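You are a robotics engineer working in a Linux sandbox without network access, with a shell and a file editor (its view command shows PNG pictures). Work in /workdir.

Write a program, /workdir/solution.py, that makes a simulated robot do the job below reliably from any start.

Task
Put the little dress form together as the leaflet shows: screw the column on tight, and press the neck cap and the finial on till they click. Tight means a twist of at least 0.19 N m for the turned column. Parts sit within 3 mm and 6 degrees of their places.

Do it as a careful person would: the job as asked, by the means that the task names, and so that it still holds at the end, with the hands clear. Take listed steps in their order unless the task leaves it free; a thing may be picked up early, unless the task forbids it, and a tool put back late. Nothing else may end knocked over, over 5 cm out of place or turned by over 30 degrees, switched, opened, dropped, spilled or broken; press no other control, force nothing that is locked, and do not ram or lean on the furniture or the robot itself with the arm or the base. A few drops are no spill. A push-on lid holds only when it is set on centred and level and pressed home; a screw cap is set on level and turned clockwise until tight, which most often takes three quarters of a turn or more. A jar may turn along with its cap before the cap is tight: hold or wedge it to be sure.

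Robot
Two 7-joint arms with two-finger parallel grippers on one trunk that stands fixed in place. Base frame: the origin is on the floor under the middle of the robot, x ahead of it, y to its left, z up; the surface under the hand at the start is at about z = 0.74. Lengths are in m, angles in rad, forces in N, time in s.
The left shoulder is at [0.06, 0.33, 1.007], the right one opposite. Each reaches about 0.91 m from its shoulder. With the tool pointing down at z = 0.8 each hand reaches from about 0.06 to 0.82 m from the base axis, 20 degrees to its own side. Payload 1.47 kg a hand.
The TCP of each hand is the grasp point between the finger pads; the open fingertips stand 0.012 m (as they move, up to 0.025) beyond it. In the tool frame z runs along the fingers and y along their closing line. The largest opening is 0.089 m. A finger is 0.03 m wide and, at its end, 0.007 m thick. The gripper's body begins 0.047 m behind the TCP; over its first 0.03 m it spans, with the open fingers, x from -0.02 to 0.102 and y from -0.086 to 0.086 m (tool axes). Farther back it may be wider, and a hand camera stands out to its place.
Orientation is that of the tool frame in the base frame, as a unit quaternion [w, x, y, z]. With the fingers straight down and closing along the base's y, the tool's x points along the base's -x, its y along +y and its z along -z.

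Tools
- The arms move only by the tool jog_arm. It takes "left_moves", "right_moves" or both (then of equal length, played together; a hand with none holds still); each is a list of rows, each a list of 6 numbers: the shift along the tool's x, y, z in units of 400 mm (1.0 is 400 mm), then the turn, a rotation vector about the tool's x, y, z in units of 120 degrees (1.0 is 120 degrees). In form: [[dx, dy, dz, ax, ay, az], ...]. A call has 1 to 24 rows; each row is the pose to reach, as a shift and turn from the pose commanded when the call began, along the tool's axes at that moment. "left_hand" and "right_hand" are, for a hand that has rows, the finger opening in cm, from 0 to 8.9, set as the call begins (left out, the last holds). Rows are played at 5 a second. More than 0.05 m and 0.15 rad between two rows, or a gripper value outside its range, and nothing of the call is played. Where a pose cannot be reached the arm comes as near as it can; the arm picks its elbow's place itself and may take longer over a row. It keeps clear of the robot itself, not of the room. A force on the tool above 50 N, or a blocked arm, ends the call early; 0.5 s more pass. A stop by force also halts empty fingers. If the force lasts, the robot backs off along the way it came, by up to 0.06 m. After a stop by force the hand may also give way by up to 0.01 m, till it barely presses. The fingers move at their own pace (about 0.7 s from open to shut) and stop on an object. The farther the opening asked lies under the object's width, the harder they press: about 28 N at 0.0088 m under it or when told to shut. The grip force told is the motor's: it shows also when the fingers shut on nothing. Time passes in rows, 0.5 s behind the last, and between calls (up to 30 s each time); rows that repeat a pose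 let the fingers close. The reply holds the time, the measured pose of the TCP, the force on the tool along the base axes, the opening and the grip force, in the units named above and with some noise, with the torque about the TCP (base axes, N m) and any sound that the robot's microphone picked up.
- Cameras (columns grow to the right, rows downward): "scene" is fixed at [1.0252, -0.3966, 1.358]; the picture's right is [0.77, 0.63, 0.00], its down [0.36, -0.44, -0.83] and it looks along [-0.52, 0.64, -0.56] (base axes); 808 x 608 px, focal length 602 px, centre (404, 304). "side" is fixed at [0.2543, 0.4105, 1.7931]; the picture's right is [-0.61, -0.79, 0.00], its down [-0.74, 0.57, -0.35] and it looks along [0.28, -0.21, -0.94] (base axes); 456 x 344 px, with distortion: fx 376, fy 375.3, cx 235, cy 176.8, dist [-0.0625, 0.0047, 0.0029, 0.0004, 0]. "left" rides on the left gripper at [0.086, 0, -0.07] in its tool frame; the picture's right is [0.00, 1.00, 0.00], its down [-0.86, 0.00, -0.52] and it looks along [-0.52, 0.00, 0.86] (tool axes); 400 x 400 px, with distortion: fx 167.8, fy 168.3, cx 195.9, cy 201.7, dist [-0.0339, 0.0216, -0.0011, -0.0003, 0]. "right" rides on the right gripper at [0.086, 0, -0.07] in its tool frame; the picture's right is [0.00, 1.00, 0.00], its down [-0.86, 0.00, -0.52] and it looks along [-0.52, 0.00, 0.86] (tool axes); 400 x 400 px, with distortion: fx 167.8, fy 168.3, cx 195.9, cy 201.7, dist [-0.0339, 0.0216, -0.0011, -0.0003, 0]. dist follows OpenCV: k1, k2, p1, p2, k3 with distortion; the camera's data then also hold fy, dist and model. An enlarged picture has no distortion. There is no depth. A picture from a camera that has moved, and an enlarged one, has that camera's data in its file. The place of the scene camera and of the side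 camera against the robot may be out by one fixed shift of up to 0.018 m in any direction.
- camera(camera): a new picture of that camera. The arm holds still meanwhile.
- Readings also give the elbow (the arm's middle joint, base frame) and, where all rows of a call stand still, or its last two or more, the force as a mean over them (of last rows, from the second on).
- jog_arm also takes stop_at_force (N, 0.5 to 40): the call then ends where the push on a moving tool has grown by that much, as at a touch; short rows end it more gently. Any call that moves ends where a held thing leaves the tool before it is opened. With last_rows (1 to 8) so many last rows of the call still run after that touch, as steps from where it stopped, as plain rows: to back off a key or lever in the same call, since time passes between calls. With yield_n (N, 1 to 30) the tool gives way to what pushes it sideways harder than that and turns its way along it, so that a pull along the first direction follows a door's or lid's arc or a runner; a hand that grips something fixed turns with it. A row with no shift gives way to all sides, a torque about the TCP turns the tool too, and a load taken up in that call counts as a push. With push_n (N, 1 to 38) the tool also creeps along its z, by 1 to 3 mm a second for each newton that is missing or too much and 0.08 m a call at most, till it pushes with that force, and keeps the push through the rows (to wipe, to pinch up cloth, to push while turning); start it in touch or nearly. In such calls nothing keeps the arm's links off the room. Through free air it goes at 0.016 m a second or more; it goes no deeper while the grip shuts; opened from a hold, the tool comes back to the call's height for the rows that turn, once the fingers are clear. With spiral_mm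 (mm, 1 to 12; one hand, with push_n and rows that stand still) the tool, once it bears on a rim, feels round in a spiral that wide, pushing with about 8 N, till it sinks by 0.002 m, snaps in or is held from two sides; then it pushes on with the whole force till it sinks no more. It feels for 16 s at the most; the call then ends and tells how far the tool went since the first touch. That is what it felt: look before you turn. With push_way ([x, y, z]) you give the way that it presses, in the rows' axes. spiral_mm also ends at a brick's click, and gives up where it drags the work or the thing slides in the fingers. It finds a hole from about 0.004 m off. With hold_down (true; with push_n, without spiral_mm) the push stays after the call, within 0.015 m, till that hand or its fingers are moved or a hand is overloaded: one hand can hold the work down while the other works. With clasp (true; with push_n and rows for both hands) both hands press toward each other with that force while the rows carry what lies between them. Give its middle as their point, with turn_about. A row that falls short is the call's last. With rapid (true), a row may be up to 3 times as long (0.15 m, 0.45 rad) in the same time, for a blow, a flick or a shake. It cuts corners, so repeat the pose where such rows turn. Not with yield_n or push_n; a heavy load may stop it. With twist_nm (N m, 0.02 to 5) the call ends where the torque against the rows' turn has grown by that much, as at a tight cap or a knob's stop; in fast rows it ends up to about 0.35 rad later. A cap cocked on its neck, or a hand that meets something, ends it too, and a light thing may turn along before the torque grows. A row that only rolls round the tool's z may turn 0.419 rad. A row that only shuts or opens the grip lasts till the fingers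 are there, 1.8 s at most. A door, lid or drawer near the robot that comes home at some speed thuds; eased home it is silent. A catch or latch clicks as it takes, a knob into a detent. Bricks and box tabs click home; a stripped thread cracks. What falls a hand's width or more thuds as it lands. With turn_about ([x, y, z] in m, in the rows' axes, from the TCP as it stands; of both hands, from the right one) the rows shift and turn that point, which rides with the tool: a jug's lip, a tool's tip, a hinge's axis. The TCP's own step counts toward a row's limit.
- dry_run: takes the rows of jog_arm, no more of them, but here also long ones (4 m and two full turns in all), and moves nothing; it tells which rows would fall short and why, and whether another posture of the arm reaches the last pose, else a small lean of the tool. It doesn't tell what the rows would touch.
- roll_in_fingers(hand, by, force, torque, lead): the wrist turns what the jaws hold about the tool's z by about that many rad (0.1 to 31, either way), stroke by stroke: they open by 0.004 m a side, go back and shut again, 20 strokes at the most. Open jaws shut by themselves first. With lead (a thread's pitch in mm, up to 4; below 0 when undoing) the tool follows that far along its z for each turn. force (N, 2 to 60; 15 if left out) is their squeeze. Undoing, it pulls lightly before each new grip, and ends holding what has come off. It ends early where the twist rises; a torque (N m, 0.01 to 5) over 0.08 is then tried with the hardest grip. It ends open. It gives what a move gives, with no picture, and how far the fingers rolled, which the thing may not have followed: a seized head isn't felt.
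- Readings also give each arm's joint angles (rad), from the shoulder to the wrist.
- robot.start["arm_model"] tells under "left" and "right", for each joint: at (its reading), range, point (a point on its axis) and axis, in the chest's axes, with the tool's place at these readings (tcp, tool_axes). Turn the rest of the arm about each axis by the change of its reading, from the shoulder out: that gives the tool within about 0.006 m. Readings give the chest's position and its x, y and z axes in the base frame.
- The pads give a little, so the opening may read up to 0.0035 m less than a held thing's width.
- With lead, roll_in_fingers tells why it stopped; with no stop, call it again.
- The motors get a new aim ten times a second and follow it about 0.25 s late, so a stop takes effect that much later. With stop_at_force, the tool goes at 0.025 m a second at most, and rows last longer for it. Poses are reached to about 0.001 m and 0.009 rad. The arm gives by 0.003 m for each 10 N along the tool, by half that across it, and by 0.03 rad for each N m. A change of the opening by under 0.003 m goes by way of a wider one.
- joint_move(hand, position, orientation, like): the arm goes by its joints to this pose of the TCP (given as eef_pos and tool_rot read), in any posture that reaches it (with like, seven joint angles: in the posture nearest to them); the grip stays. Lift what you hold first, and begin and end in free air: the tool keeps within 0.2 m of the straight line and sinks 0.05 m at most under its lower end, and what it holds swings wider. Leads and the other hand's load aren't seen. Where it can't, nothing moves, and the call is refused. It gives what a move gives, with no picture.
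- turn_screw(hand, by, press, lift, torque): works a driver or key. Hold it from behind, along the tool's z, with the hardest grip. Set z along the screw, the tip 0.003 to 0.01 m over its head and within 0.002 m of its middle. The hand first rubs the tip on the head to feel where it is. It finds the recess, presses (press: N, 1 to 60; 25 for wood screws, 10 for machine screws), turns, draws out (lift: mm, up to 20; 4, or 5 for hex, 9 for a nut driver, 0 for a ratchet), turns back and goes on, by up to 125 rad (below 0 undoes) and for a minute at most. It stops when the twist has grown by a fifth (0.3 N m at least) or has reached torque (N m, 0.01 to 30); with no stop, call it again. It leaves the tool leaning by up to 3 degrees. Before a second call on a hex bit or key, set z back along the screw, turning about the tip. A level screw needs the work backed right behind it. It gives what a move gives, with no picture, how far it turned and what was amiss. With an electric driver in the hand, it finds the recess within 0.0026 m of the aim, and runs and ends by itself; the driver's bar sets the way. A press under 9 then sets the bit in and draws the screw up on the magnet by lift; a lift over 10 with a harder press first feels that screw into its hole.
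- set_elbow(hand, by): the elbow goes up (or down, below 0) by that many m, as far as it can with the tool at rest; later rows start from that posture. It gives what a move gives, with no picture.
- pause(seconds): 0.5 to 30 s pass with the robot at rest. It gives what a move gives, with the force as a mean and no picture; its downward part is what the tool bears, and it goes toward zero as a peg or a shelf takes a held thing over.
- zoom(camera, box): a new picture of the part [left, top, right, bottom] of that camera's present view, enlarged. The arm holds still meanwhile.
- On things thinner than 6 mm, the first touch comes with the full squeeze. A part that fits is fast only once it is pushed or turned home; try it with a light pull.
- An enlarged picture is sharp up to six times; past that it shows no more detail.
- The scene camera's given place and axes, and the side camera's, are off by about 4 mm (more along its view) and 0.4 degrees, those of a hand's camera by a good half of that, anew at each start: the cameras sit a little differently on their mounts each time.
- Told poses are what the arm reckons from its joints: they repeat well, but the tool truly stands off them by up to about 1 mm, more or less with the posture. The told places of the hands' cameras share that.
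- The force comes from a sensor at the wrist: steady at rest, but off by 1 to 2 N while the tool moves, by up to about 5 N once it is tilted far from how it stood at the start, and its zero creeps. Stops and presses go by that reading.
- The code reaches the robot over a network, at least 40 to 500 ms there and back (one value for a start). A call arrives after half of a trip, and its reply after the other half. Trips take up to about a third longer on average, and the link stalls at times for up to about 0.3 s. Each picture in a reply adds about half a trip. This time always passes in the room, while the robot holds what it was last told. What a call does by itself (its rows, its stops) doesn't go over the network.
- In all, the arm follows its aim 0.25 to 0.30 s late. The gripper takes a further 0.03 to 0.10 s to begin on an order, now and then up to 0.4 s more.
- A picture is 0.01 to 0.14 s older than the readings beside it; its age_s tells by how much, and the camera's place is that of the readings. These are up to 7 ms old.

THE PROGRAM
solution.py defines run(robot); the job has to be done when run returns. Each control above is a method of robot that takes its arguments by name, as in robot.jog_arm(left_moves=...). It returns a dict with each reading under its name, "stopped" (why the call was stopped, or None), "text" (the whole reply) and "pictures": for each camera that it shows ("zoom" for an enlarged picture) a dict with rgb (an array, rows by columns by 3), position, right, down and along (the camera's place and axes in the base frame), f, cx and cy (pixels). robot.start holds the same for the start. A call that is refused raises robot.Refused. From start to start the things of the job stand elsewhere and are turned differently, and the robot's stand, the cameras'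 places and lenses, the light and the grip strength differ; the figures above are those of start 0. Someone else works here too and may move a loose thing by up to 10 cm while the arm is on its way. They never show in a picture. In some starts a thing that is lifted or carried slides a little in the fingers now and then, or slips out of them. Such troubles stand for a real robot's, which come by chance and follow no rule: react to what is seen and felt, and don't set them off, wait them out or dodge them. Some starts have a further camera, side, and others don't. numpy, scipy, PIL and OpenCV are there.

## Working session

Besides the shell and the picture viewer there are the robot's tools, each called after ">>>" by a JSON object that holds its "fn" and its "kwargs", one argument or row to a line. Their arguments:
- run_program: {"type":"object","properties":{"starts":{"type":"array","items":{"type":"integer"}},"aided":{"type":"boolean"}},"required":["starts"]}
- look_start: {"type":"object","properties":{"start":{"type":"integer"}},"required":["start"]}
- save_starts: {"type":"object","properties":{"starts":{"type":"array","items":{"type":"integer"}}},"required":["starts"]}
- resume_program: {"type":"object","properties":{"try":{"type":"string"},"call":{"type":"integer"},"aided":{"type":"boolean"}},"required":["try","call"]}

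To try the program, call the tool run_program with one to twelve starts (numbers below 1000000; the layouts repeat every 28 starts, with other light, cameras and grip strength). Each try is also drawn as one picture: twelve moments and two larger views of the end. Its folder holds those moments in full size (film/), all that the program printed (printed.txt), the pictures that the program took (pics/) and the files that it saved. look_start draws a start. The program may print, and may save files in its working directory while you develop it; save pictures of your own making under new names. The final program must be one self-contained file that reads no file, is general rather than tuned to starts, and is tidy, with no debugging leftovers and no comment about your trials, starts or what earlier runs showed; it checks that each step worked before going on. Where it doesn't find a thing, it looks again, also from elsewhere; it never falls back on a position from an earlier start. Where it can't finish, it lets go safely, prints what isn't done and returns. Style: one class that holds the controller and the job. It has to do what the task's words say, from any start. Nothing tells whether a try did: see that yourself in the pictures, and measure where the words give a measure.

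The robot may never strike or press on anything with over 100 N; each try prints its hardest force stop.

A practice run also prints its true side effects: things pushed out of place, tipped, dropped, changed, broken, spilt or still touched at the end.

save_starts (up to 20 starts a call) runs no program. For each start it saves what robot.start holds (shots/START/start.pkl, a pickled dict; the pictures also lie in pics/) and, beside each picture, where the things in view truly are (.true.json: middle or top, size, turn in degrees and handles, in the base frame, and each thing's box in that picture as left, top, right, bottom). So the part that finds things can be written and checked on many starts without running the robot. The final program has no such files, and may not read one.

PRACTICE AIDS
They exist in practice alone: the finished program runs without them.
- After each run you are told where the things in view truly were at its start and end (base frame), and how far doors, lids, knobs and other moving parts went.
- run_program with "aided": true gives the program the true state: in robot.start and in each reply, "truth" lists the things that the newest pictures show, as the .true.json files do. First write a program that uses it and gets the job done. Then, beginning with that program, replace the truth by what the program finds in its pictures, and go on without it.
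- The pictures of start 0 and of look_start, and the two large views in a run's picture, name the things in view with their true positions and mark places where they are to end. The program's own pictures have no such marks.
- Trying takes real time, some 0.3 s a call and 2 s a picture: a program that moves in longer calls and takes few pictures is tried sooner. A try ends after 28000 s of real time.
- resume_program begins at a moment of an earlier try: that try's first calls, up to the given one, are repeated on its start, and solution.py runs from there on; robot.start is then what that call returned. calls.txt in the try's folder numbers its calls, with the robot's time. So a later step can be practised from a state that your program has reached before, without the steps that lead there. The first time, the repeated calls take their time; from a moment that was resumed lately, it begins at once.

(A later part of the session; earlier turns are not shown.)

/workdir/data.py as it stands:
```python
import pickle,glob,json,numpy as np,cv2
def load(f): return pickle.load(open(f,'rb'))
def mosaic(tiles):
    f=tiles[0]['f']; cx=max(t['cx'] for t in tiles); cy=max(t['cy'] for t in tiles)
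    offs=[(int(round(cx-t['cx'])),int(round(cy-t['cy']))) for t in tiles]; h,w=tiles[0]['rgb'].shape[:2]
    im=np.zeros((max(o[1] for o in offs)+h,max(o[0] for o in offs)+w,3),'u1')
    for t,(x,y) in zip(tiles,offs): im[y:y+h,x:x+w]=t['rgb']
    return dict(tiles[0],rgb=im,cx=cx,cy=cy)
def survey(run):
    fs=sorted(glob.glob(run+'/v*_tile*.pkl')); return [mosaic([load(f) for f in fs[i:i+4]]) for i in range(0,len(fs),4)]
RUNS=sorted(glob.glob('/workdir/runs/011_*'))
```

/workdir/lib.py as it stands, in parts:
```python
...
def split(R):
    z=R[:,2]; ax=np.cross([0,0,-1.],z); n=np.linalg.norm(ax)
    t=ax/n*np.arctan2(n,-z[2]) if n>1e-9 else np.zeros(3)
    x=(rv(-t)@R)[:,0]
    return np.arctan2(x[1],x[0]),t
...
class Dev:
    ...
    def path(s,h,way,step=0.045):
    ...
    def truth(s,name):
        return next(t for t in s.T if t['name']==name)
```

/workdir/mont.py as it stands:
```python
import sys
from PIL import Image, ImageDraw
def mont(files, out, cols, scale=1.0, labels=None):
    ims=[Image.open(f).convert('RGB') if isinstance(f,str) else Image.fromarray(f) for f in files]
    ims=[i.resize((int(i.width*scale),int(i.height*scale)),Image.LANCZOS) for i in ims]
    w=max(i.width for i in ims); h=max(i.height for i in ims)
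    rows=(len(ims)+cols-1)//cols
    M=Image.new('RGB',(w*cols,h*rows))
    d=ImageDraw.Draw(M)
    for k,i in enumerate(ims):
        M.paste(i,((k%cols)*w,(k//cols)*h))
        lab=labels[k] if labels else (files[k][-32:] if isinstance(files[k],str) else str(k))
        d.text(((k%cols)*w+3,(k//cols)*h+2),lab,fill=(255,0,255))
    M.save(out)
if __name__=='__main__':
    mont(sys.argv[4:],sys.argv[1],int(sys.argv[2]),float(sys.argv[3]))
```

View /workdir/tmp/a.png

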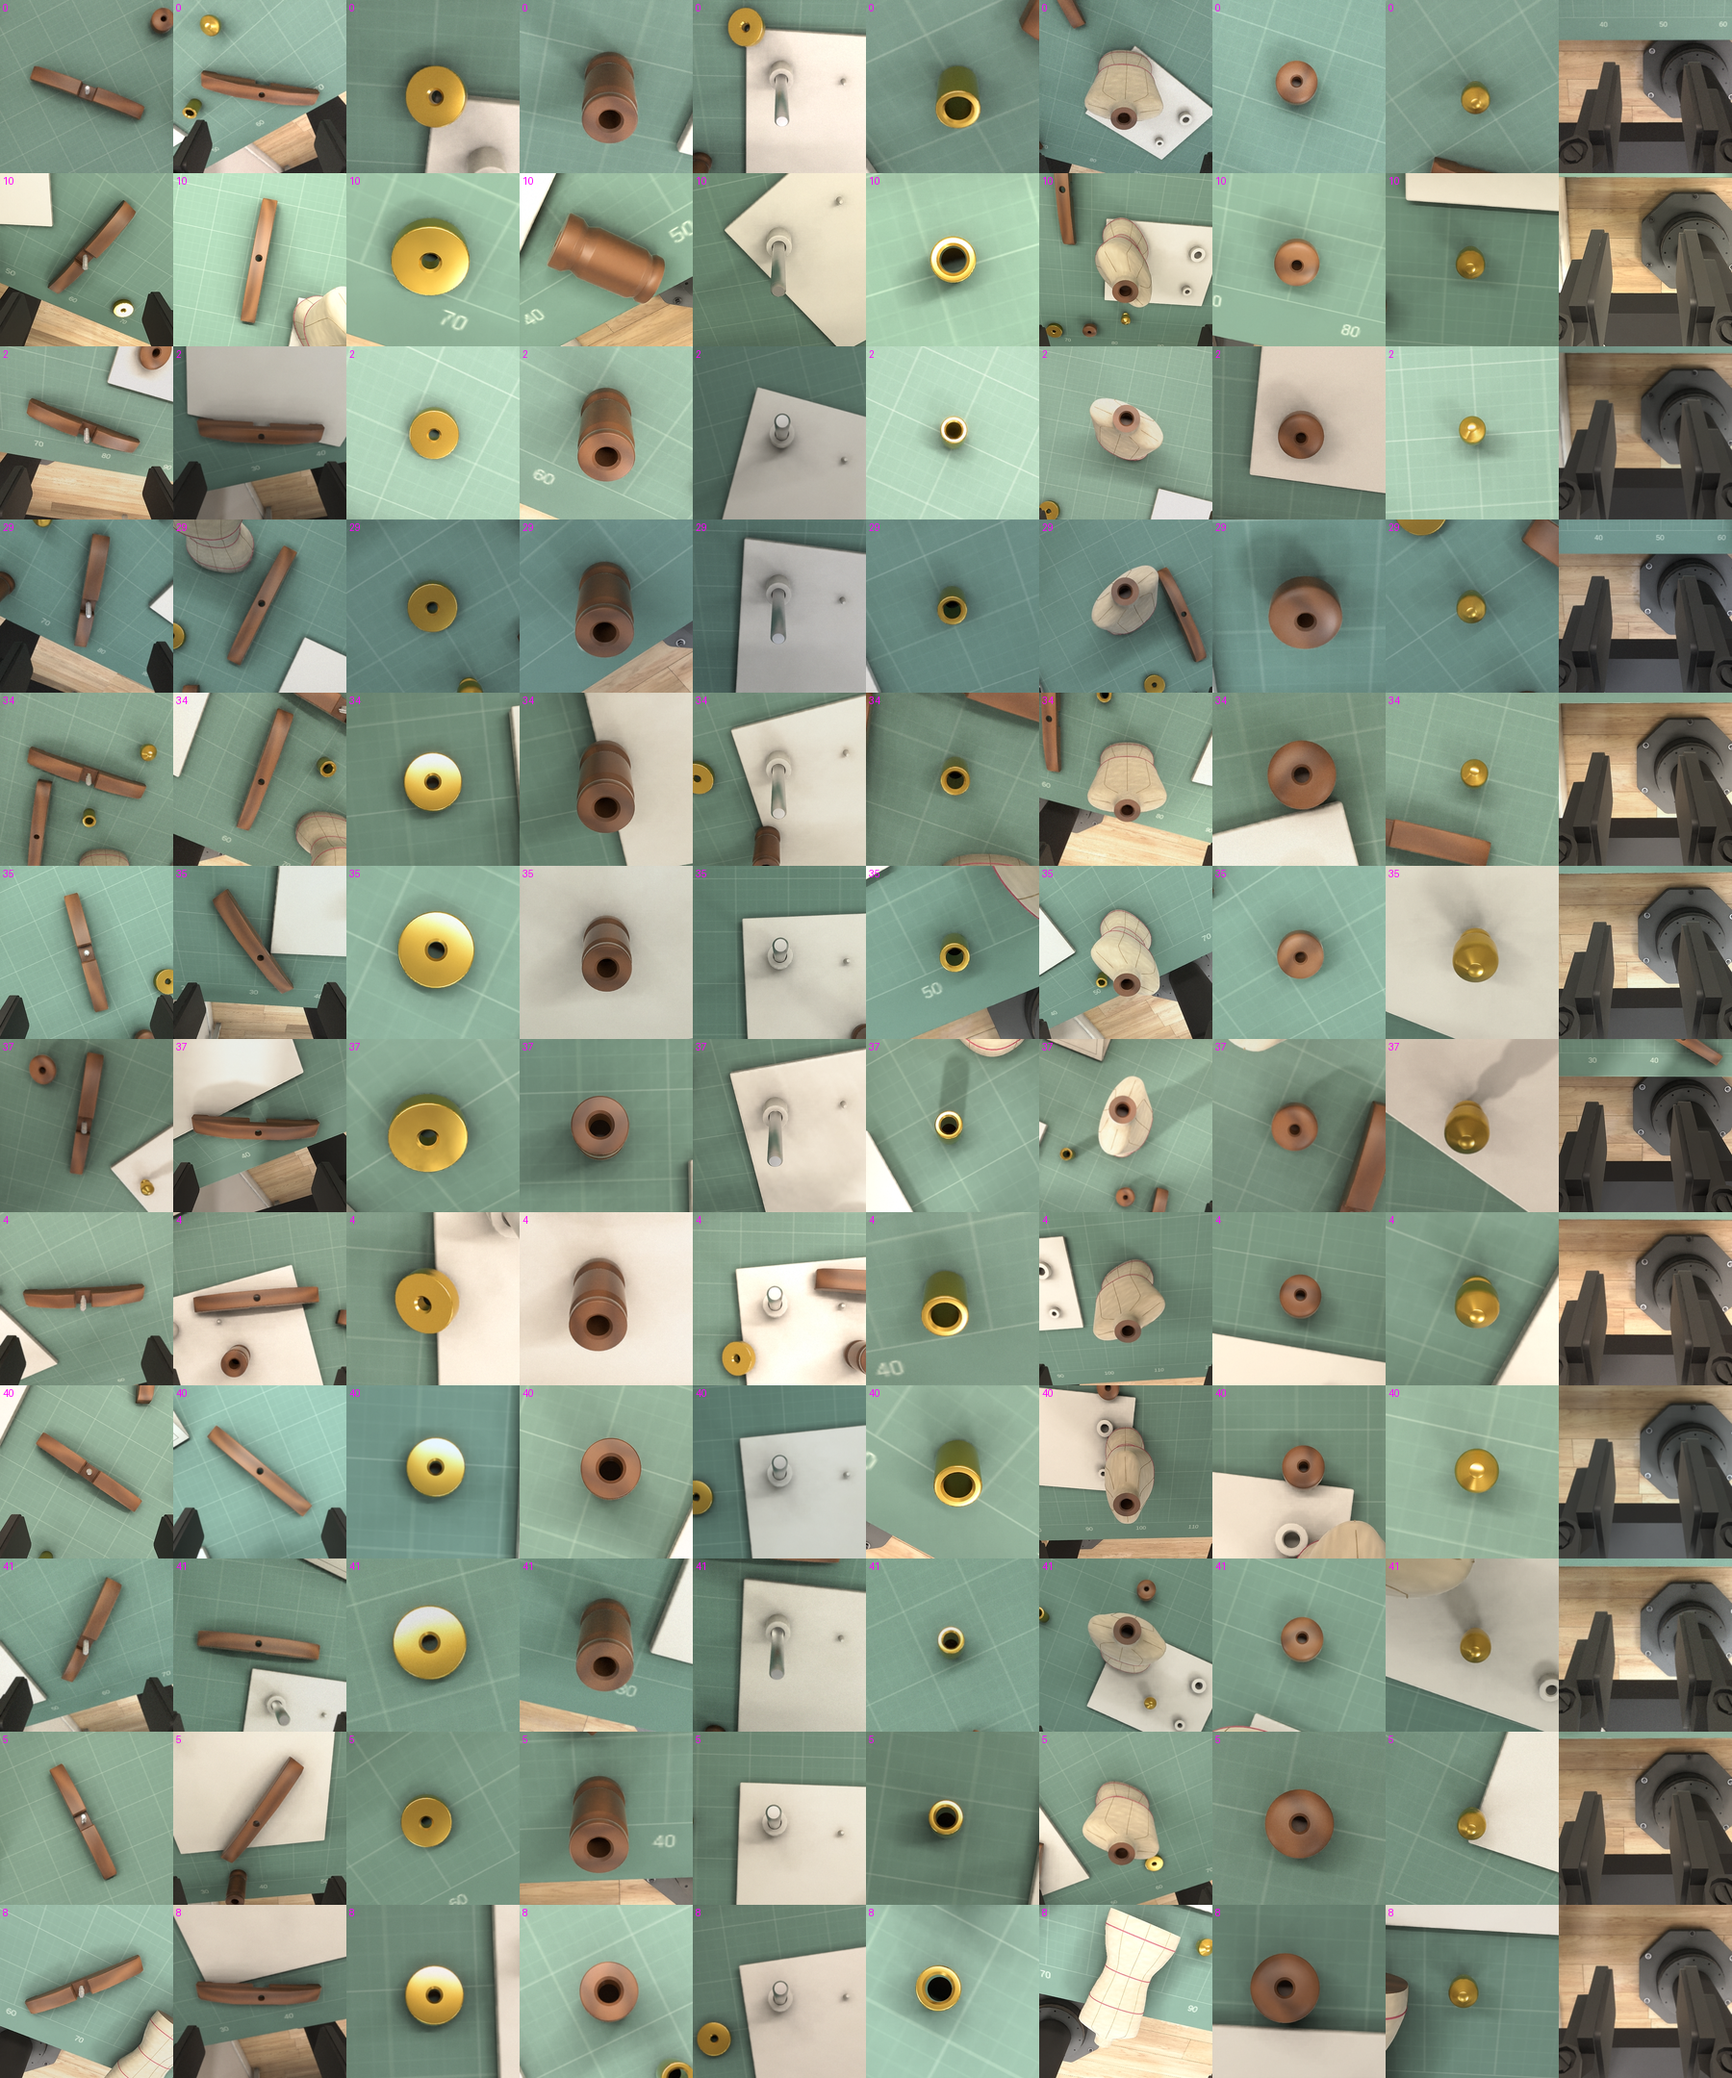

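```bash
cd /workdir && python3 -c "
from data import *; from mont import mont
fs=[glob.glob(p)[0] for p in ['runs/010_start0/v023*','runs/010_start13/v023*','runs/006_start11/v026*','runs/006_start11/v017*','runs/011_start10/v*near_turcol*','runs/006_start11/v059*','runs/009_start11/v173*','runs/009_start11/v222*','runs/009_start11/v249*']]
ims=[]
for f in fs:
    im=load(f)['rgb']; h,w=im.shape[:2]; im=im[:,(w-h)//2:(w+h)//2]; ims.append(cv2.resize(im,(600,600),interpolation=cv2.INTER_CUBIC))
mont(ims,'tmp/a.png',3,1)
"
```

```text
(no output)
```

View /workdir/tmp/a.png

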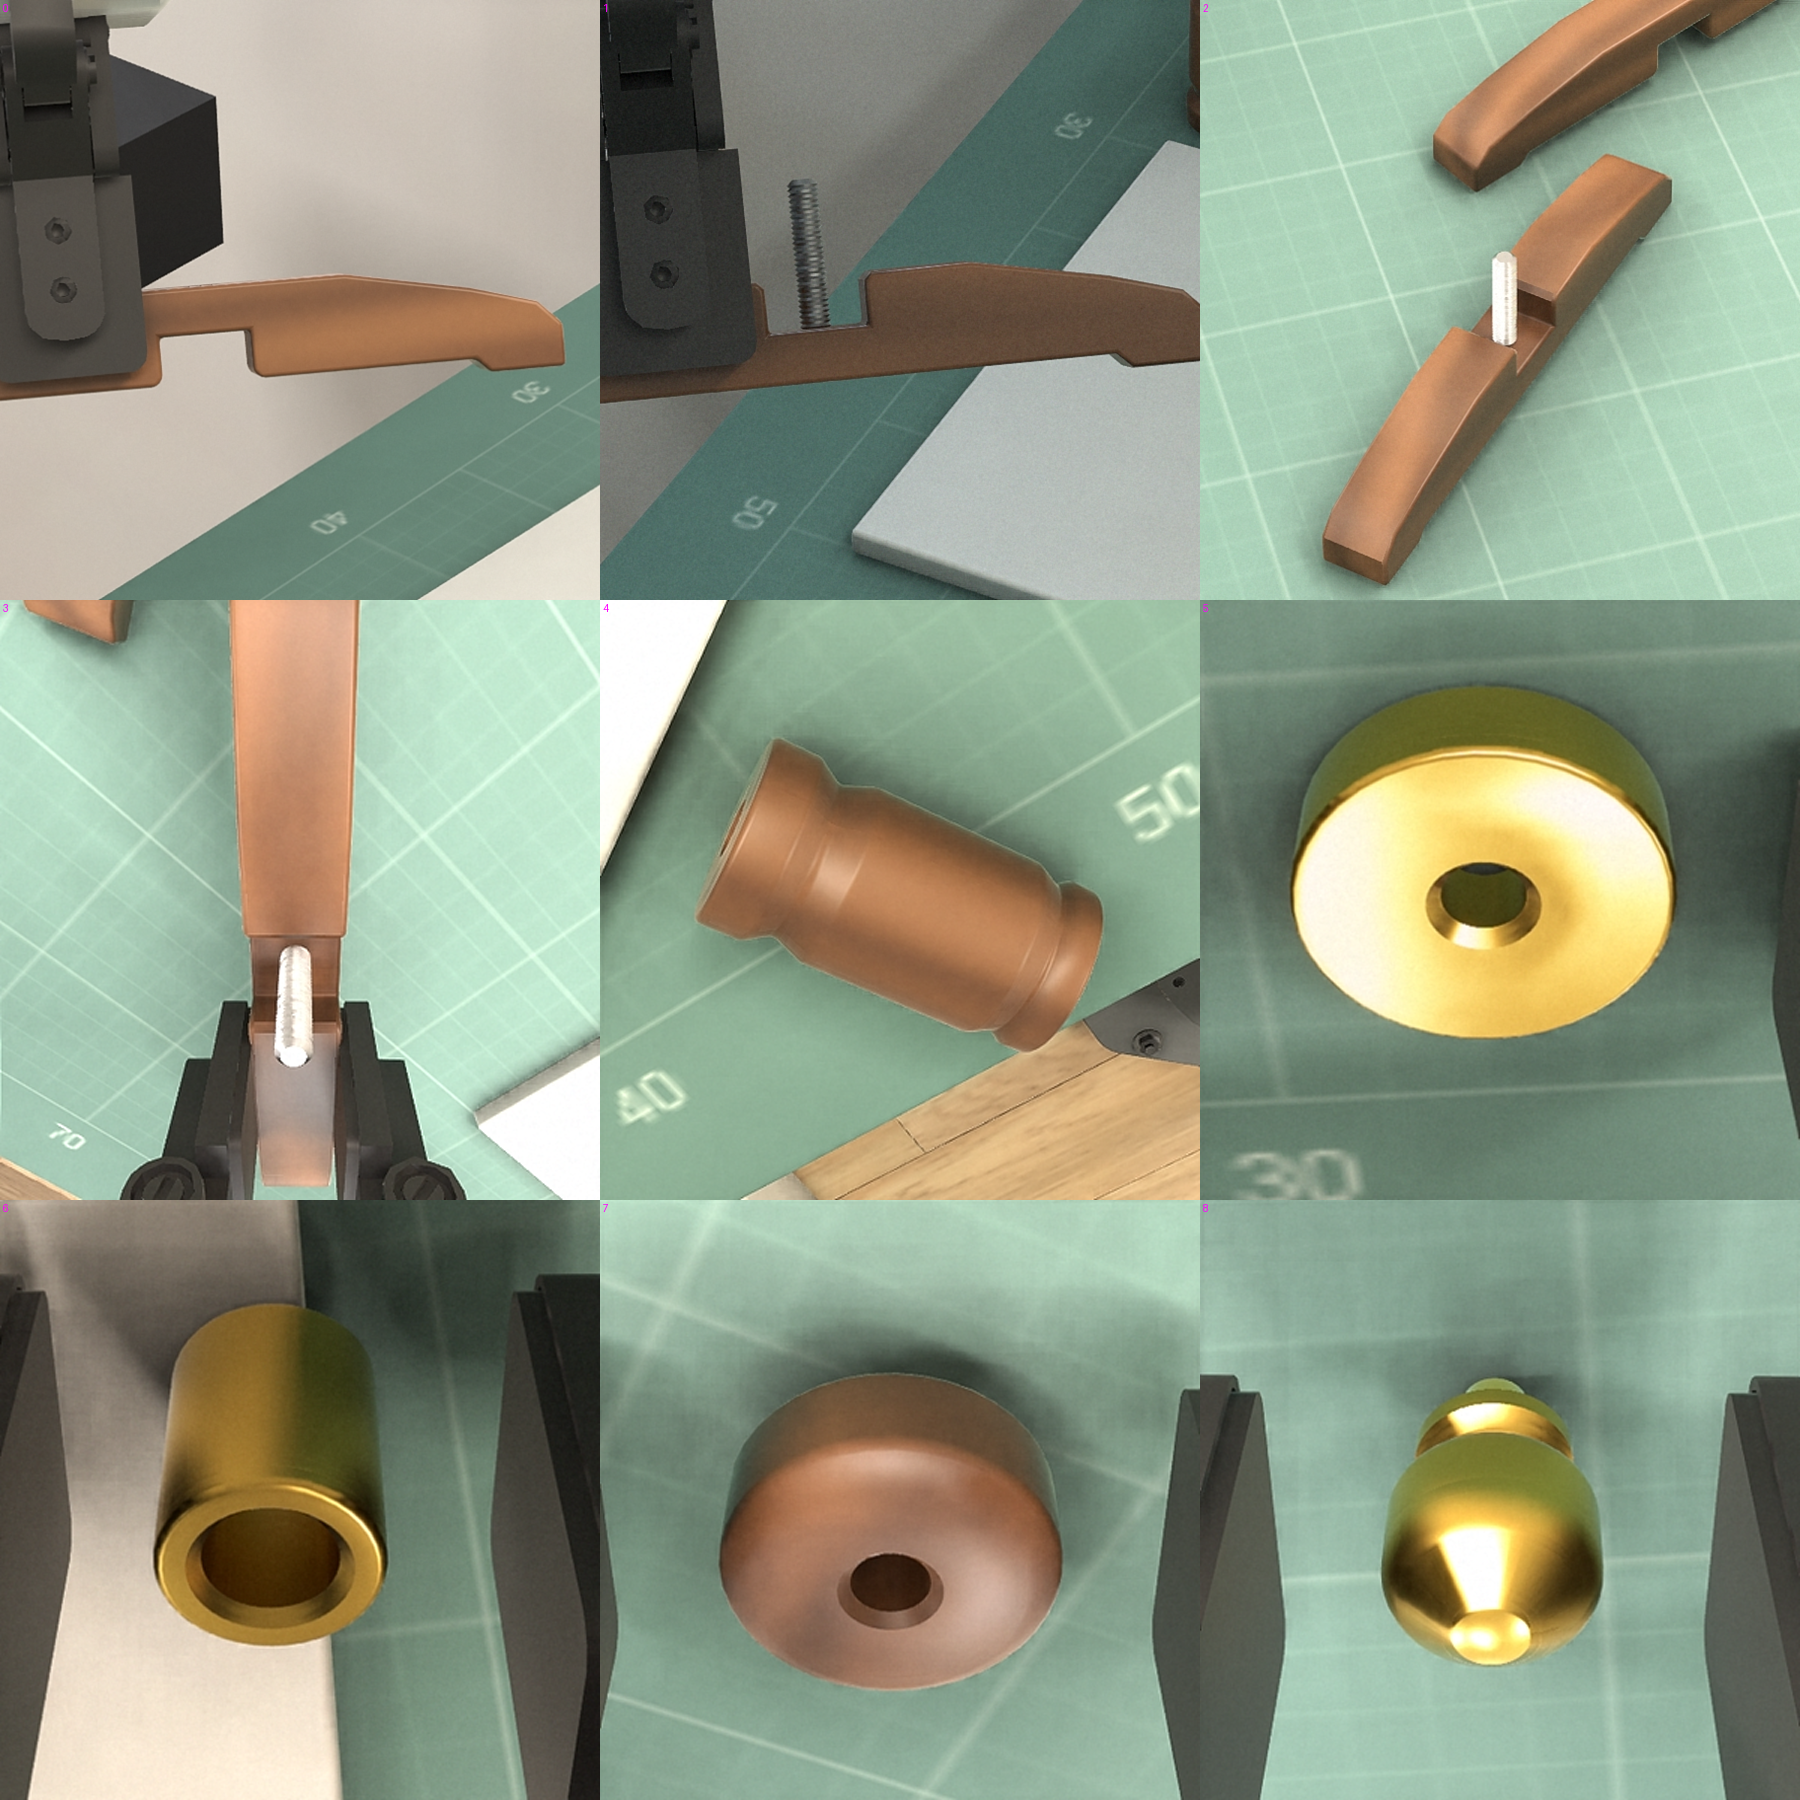

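```bash
mkdir -p /workdir/src && cd /workdir && cat > src/a_shapes.py <<'EOF'
"""Put the table dress form together as its leaflet shows.

Every thing is modelled as a union of convex pieces. The hand cameras find the
parts by fitting those models to outlines in their pictures, and the same models
keep the hands clear of what stands about. Each part is picked up, measured in
the fingers, brought over its place and lowered by feel.
"""
from itertools import product
from types import SimpleNamespace as Record

import cv2
import numpy as np
from scipy.spatial import ConvexHull
from scipy.spatial.transform import Rotation

MM = 0.001
DEG = np.pi / 180
TABLE = 0.74
BOARD = 8 * MM
X, Y, Z = np.eye(3)


# ---------------------------------------------------------------- poses

def frame(place=(0, 0, 0), axes=np.eye(3)):
    pose = np.eye(4)
    pose[:3, :3], pose[:3, 3] = axes, place
    return pose


def turn(vector):
    return Rotation.from_rotvec(vector).as_matrix()


def turn_of(axes):
    return Rotation.from_matrix(axes[:3, :3]).as_rotvec()


def apply(pose, points):
    return np.asarray(points) @ pose[:3, :3].T + pose[:3, 3]


def inverse(pose):
    return frame(-pose[:3, 3] @ pose[:3, :3], pose[:3, :3].T)


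def shifted(pose, by):
    return frame(by) @ pose


def turned(pose, vector, pivot):
    rotation = turn(vector)
    return frame(pivot - rotation @ pivot, rotation) @ pose


def length(vectors):
    return np.linalg.norm(vectors, axis=-1)


def unit(vectors):
    return vectors / np.maximum(length(vectors), 1e-12)[..., None]


def wrap(angle):
    return (angle + np.pi) % (2 * np.pi) - np.pi


def heading(vector):
    return np.arctan2(vector[1], vector[0])


def swing(start, goal):
    """The shortest rotation vector that takes one direction to another."""
    axis = np.cross(start, goal)
    return unit(axis) * np.arctan2(length(axis), start @ goal)


# ---------------------------------------------------------------- shapes (tables in mm)

def piece(stuff, points):
    points = np.reshape(points, (-1, 3)) * MM
    hull = ConvexHull(points)
    return Record(stuff=stuff, points=points[hull.vertices], planes=np.unique(hull.equations.round(7), axis=0))


def block(stuff, xs, ys, zs):
    return piece(stuff, list(product(xs, ys, zs)))


def ring(radius, z, front=None, back=None, at=(0, 0)):
    angle = np.arange(40) * np.pi / 20
    depth = np.where(np.sin(angle) > 0, front or radius, back or radius)
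    return np.c_[at[0] + radius * np.cos(angle), at[1] + depth * np.sin(angle), np.full(40, z)]


def lathe(stuff, *profile, at=(0, 0)):
    return piece(stuff, [ring(*section, at=at) for section in profile])


def rim(*section, sunk=0.4):
    """A circular edge; one that is sunk lies that deep inside a countersunk hole."""
    points = ring(*section) * MM
    return Record(points=points, along=unit(np.roll(points, -1, 0) - np.roll(points, 1, 0)), sunk=sunk * MM)


def hole(bore, mouth, face, inward):
    depth = mouth - bore
    return [rim(mouth, face), rim(bore, face + inward * depth, sunk=1.5 * depth)]


def slab(*outline):
    """A piece of a foot: its side outline, 18 mm wide, with eased edges."""
    outline = np.array(outline, float)
    eased = outline + 0.5 * np.sign(outline.mean(0) - outline) * [0, 1]
    return piece('wood', [(x, side * y, z) for points, y in ((outline, 8.5), (eased, 9))
                          for x, z in points for side in (-1, 1)])


def foot(bridge):
    arm = [(9.4, 3), (9.4, 23), (30, 23), (56, 17.7), (70, 13.3), (75, 8.3), (75, 3)]
    toe = [(55, 4), (59, 0), (75, 0), (75, 4)]
    return [slab(*np.multiply(outline, (side, 1))) for side in (-1, 1) for outline in (arm, toe)] + \
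           [slab(*product((-11, 11), bridge))]


def thing(name, pieces, rims=(), **facts):
    points = np.vstack([p.points for p in pieces])
    low, high = points.min(0), points.max(0)
    centre = (low + high) / 2
    return Record(name=name, pieces=pieces, rims=rims, points=points, low=low, high=high, centre=centre,
                  radius=length(points - centre).max(), stuff=pieces[0].stuff, pose=None, **facts)


# Sections of the torso: half width, height, depth of the front, depth of the back.
TORSO = [(38.2, 0, 25.6, 27.5), (38.6, 15, 25.9, 28.3), (37.8, 22, 25.2, 27.5), (34.8, 31, 23.5, 24.5),
         (28, 43, 21, 19.6), (26.5, 53, 20.1, 18.4), (27.3, 61, 20.6, 18.6), (29.8, 71, 23, 20),
         (32, 81, 27, 21.2), (34, 91, 29.6, 22), (35.4, 99, 27.7, 22.4), (37.2, 111, 22, 21.6),
         (38.3, 123, 16.4, 17.4), (37.3, 126, 15.3, 16.2), (31, 130, 13.8, 14.4), (13, 137, 11.9, 11.9),
         (11.5, 141), (11.4, 149.6)]


def make_parts():
    """The parts in the leaflet's order, each in a frame with its origin under its axis."""
    return [
        thing('studded foot', foot((3, 12.7)) + [lathe('steel', (2.9, 12.7), (2.9, 40.7), (2.1, 41.5))]),
        thing('cross foot', foot((13, 23)), [rim(3.5, 23), rim(3.5, 13)]),
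        thing('brass rosette', [lathe('brass', (15.4, 0), (16, 0.6), (16, 8.4), (15.4, 9))],
              [rim(15.7, 8.8), rim(15.7, 0.2)] + hole(3.5, 5, 9, -1) + hole(3.5, 5, 0, 1)),
        thing('turned column',
              [lathe('wood', (12.9, 0), (13.5, 0.6), (13.5, 7), (11.4, 10.5)), lathe('wood', (11.4, 10), (11.4, 12)),
               lathe('wood', (11.4, 11.5), (13.4, 16), (13.4, 42), (12.2, 45.5)),
               lathe('wood', (12.2, 45.5), (13.5, 47.5), (13.5, 51.4), (12.9, 52))],
              [rim(13.2, 51.8), rim(13.2, 0.2)] + hole(5.4, 6.9, 52, -1) + hole(3.3, 4.8, 0, 1)),
        thing('steel pole', [lathe('steel', (4.3, 0), (5, 0.7), (5, 91.3), (4.3, 92))], [rim(4.5, 91.9), rim(4.5, 0.1)]),
        thing('brass sleeve', [lathe('brass', (8.4, 0), (9, 0.6), (9, 21.4), (8.4, 22))],
              [rim(8.7, 21.8), rim(8.7, 0.2)] + hole(5.4, 6.6, 22, -1) + hole(5.4, 6.6, 0, 1)),
        thing('linen torso', [lathe('linen', a, b) for a, b in zip(TORSO, TORSO[1:])]
              + [lathe('wood', (11.4, 149.6), (11.4, 150))],
              hole(5.3, 6.8, 150, -1)),
        thing('neck cap', [lathe('wood', (13.4, 10), (14, 10.6), (14, 18.7), (11.5, 21)),
                           lathe('wood', (4, 0), (4.9, 1), (4.9, 10.5))], hole(3.2, 4.4, 21, -1)),
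        thing('brass finial', [lathe('brass', (4.9, 12), (9, 16), (9, 24.5), (3, 29.6), (1, 30.4)),
                               lathe('brass', (6.9, 8), (6.9, 10), (4.8, 12.1)),
                               lathe('brass', (2.3, 0), (2.95, 0.7), (2.95, 8.5))]),
    ]


def make_boards():
    return [thing('stand parts board', [block('white', (-100, 100), (-100, 100), (0, 8))]),
            thing('torso board', [block('white', (-90, 90), (-70, 70), (0, 8))])]


def finger_reach(width):
    """How far the fingertips stand beyond the TCP at this opening."""
    return 0.055 * np.cos(np.arcsin((width / 2 - 0.00894) / 0.055)) - 0.03004


def make_fingers(width):
    gap, tip = width / 2 / MM, finger_reach(width) / MM
    return thing('fingers', [block('black', xs, np.multiply(ys, side), zs) for side in (-1, 1) for xs, ys, zs in (
        ((-16, 16), (gap + 2, gap + 7), (tip - 40, tip)),
        ((-15, 15), (gap, gap + 2), (tip - 36, tip - 1)),
        ((-8, 8), (gap + 7, gap + 14), (tip - 45, tip - 8)))])
EOF
cat > dv.py <<'EOF'
import sys,glob; sys.path.insert(0,'/workdir')
from data import *
from mont import mont
for f in sorted(glob.glob('/workdir/src/[ab]_*.py')): exec(compile(open(f).read(),f,'exec'))
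def tpose(t,th):
    R=turn(Z*np.radians(t['yaw']))
    if 'torso' in t['name'] and 'board' not in t['name']:
        return frame(np.array(t['centre'])-R@th.centre,R)
    c=np.array(t['centre']); return frame([c[0],c[1],t['foot_top_z'][0]],R)
def hull_mask(pic,th,pose,erode=0):
    A=np.c_[pic['right'],pic['down'],pic['along']]; m=np.zeros(pic['rgb'].shape[:2],'u1')
    for p in th.pieces:
        c=(apply(pose,p.points)-pic['position'])@A
        if c[:,2].min()<0.02: continue
        px=c[:,:2]/c[:,2:]*pic['f']+[pic['cx'],pic['cy']]
        cv2.fillConvexPoly(m,cv2.convexHull(np.round(px*16).astype('i4')),1,shift=4)
    if erode>0: m=cv2.erode(m,np.ones((2*erode+1,)*2,'u1'))
    if erode<0: m=cv2.dilate(m,np.ones((-2*erode+1,)*2,'u1'))
    return m>0
EOF
cat > col.py <<'EOF'
from dv import *
P=make_parts(); B=make_boards()
S={}
for r in RUNS:
    T=json.load(open(r+'/truth.json'))
    for f in sorted(glob.glob(r+'/v*_tile*')+glob.glob(r+'/v*_near*')):
        d=load(f); im=cv2.GaussianBlur(d['rgb'].astype('f4'),(0,0),0.8)+8
        L=np.log(im); uv=np.dstack([L[...,0]-L[...,1],L[...,2]-L[...,1],L[...,1]])
        g=(uv[...,0]<-0.08)&(uv[...,1]>-0.35)
        if g.mean()<0.05: continue
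        ref=np.median(uv[g],0)
        allm=np.zeros(g.shape,bool); ms={}
        for th in P:
            t=T[th.name]; m=hull_mask(d,th,tpose(t,th),-25 if t['tilt']>5 else -12); allm|=m
            if t['tilt']<5: ms[th.name]=hull_mask(d,th,tpose(t,th),int(0.004*d['f']/length(d['position']-t['centre'])))
        for th in B: ms[th.name]=hull_mask(d,th,tpose(T[th.name],th),10)&~allm
        ms['mat']=cv2.erode((g&~allm).astype('u1'),np.ones((3,3),'u1'))>0
        for n,m in ms.items():
            if m.sum()>20:
                v=uv[m]; v=v[np.random.choice(len(v),min(len(v),300))]
                S.setdefault(n,[]).append(np.c_[v-ref,np.tile(ref,(len(v),1)),np.full(len(v),int(r.split('start')[1])*2+(d['cam']=='left'))])
S={k:np.vstack(v) for k,v in S.items()}; pickle.dump(S,open('tmp/col.pkl','wb'))
ims=[]
for n,v in S.items():
    H=np.histogram2d(v[:,1],v[:,0],bins=200,range=[[-1.6,0.4],[-0.5,1.5]])[0]; H=np.log1p(H/len(v)*5000); im=(255*np.clip(H/H.max(),0,1)).astype('u1'); im=cv2.resize(im,None,fx=2,fy=2,interpolation=0); im=np.dstack([im]*3)
    for k in np.arange(-1.5,1.6,0.25):
        cv2.line(im,(int((k+0.5)*200),0),(int((k+0.5)*200),400),(90,0,0) if k else (0,160,0)); cv2.line(im,(0,int((k+1.6)*200)),(400,int((k+1.6)*200)),(90,0,0) if k else (0,160,0))
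    ims.append(im); print(n,len(v),np.percentile(v[:,:3],[5,50,95],axis=0).T.round(2).tolist())
mont(ims,'tmp/a.png',4,1,list(S))
v=S['mat']
for k in np.unique(v[:,6]):
    w=np.vstack([S[b.name][S[b.name][:,6]==k] for b in B]); m=v[v[:,6]==k]
    print(int(k)//2,m[:,3:5].mean(0).round(2),m[:,3:5].std(0).round(3),np.median(w[:,:3],0).round(2),w[:,:2].std(0).round(3))
EOF
python3 col.py
```

```text
stand parts board 52997 [[0.17, 0.23, 0.26], [0.03, 0.06, 0.11], [-0.05, 0.44, 0.56]]
mat 120600 [[-0.01, -0.0, 0.02], [-0.01, 0.0, 0.01], [-0.14, 0.0, 0.09]]
studded foot 28402 [[0.28, 0.5, 0.56], [-0.22, -0.14, -0.03], [-1.06, -0.43, -0.16]]
turned column 19146 [[0.35, 0.49, 0.67], [-0.33, -0.15, -0.04], [-1.89, -0.67, -0.26]]
steel pole 13716 [[0.15, 0.24, 0.27], [0.01, 0.05, 0.1], [-0.22, 0.14, 0.45]]
cross foot 26218 [[0.37, 0.51, 0.57], [-0.22, -0.14, -0.05], [-0.97, -0.38, -0.14]]
brass sleeve 21345 [[0.08, 0.24, 0.47], [-1.01, -0.65, -0.06], [-2.24, -0.58, 0.12]]
brass finial 17830 [[0.17, 0.41, 0.48], [-0.79, -0.69, -0.2], [-0.48, -0.09, 0.33]]
linen torso 25666 [[0.23, 0.29, 0.47], [-0.1, -0.06, 0.0], [-0.41, 0.05, 0.33]]
torso board 39013 [[0.17, 0.23, 0.26], [0.03, 0.06, 0.13], [0.19, 0.41, 0.53]]
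neck cap 20838 [[0.28, 0.52, 0.62], [-0.26, -0.15, -0.04], [-1.5, -0.36, -0.11]]
brass rosette 20632 [[0.19, 0.41, 0.47], [-0.77, -0.69, 0.06], [-0.94, -0.04, 0.51]]
0 [-0.23 -0.08] [0.01 0.01] [0.25 0.04 0.42] [0.009 0.012]
0 [-0.19 -0.11] [0.007 0.008] [0.25 0.05 0.43] [0.043 0.018]
2 [-0.17 -0.13] [0.008 0.006] [0.18 0.1  0.33] [0.032 0.034]
2 [-0.23 -0.1 ] [0.007 0.005] [0.25 0.05 0.47] [0.02  0.017]
4 [-0.18 -0.14] [0.007 0.007] [0.22 0.06 0.43] [0.031 0.036]
4 [-0.17 -0.14] [0.007 0.004] [0.21 0.07 0.38] [0.03  0.026]
5 [-0.2  -0.14] [0.008 0.004] [0.23 0.07 0.47] [0.013 0.013]
5 [-0.2  -0.14] [0.009 0.005] [0.24 0.06 0.47] [0.017 0.011]
8 [-0.19 -0.11] [0.01  0.008] [0.2  0.1  0.32] [0.034 0.028]
8 [-0.19 -0.12] [0.01  0.008] [0.25 0.05 0.47] [0.016 0.013]
10 [-0.2  -0.16] [0.008 0.005] [0.23 0.06 0.39] [0.017 0.027]
10 [-0.2  -0.17] [0.009 0.006] [0.23 0.06 0.46] [0.025 0.044]
29 [-0.26 -0.07] [0.008 0.005] [0.26 0.05 0.48] [0.008 0.007]
29 [-0.26 -0.06] [0.005 0.005] [0.26 0.04 0.48] [0.015 0.007]
34 [-0.18 -0.14] [0.003 0.006] [0.19 0.09 0.45] [0.022 0.022]
34 [-0.2  -0.14] [0.007 0.003] [0.23 0.06 0.45] [0.019 0.017]
35 [-0.21 -0.12] [0.008 0.006] [0.21 0.09 0.37] [0.021 0.031]
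35 [-0.23 -0.12] [0.009 0.006] [0.22 0.07 0.45] [0.025 0.018]
37 [-0.17 -0.14] [0.009 0.004] [0.23 0.07 0.47] [0.037 0.03 ]
37 [-0.19 -0.13] [0.011 0.007] [0.22 0.06 0.42] [0.038 0.033]
40 [-0.17 -0.14] [0.01  0.007] [0.18 0.09 0.36] [0.037 0.036]
40 [-0.25 -0.09] [0.008 0.006] [0.22 0.06 0.43] [0.026 0.025]
41 [-0.22 -0.12] [0.01  0.011] [0.25 0.05 0.36] [0.04  0.024]
41 [-0.22 -0.13] [0.008 0.011] [0.24 0.07 0.44] [0.015 0.022]
```

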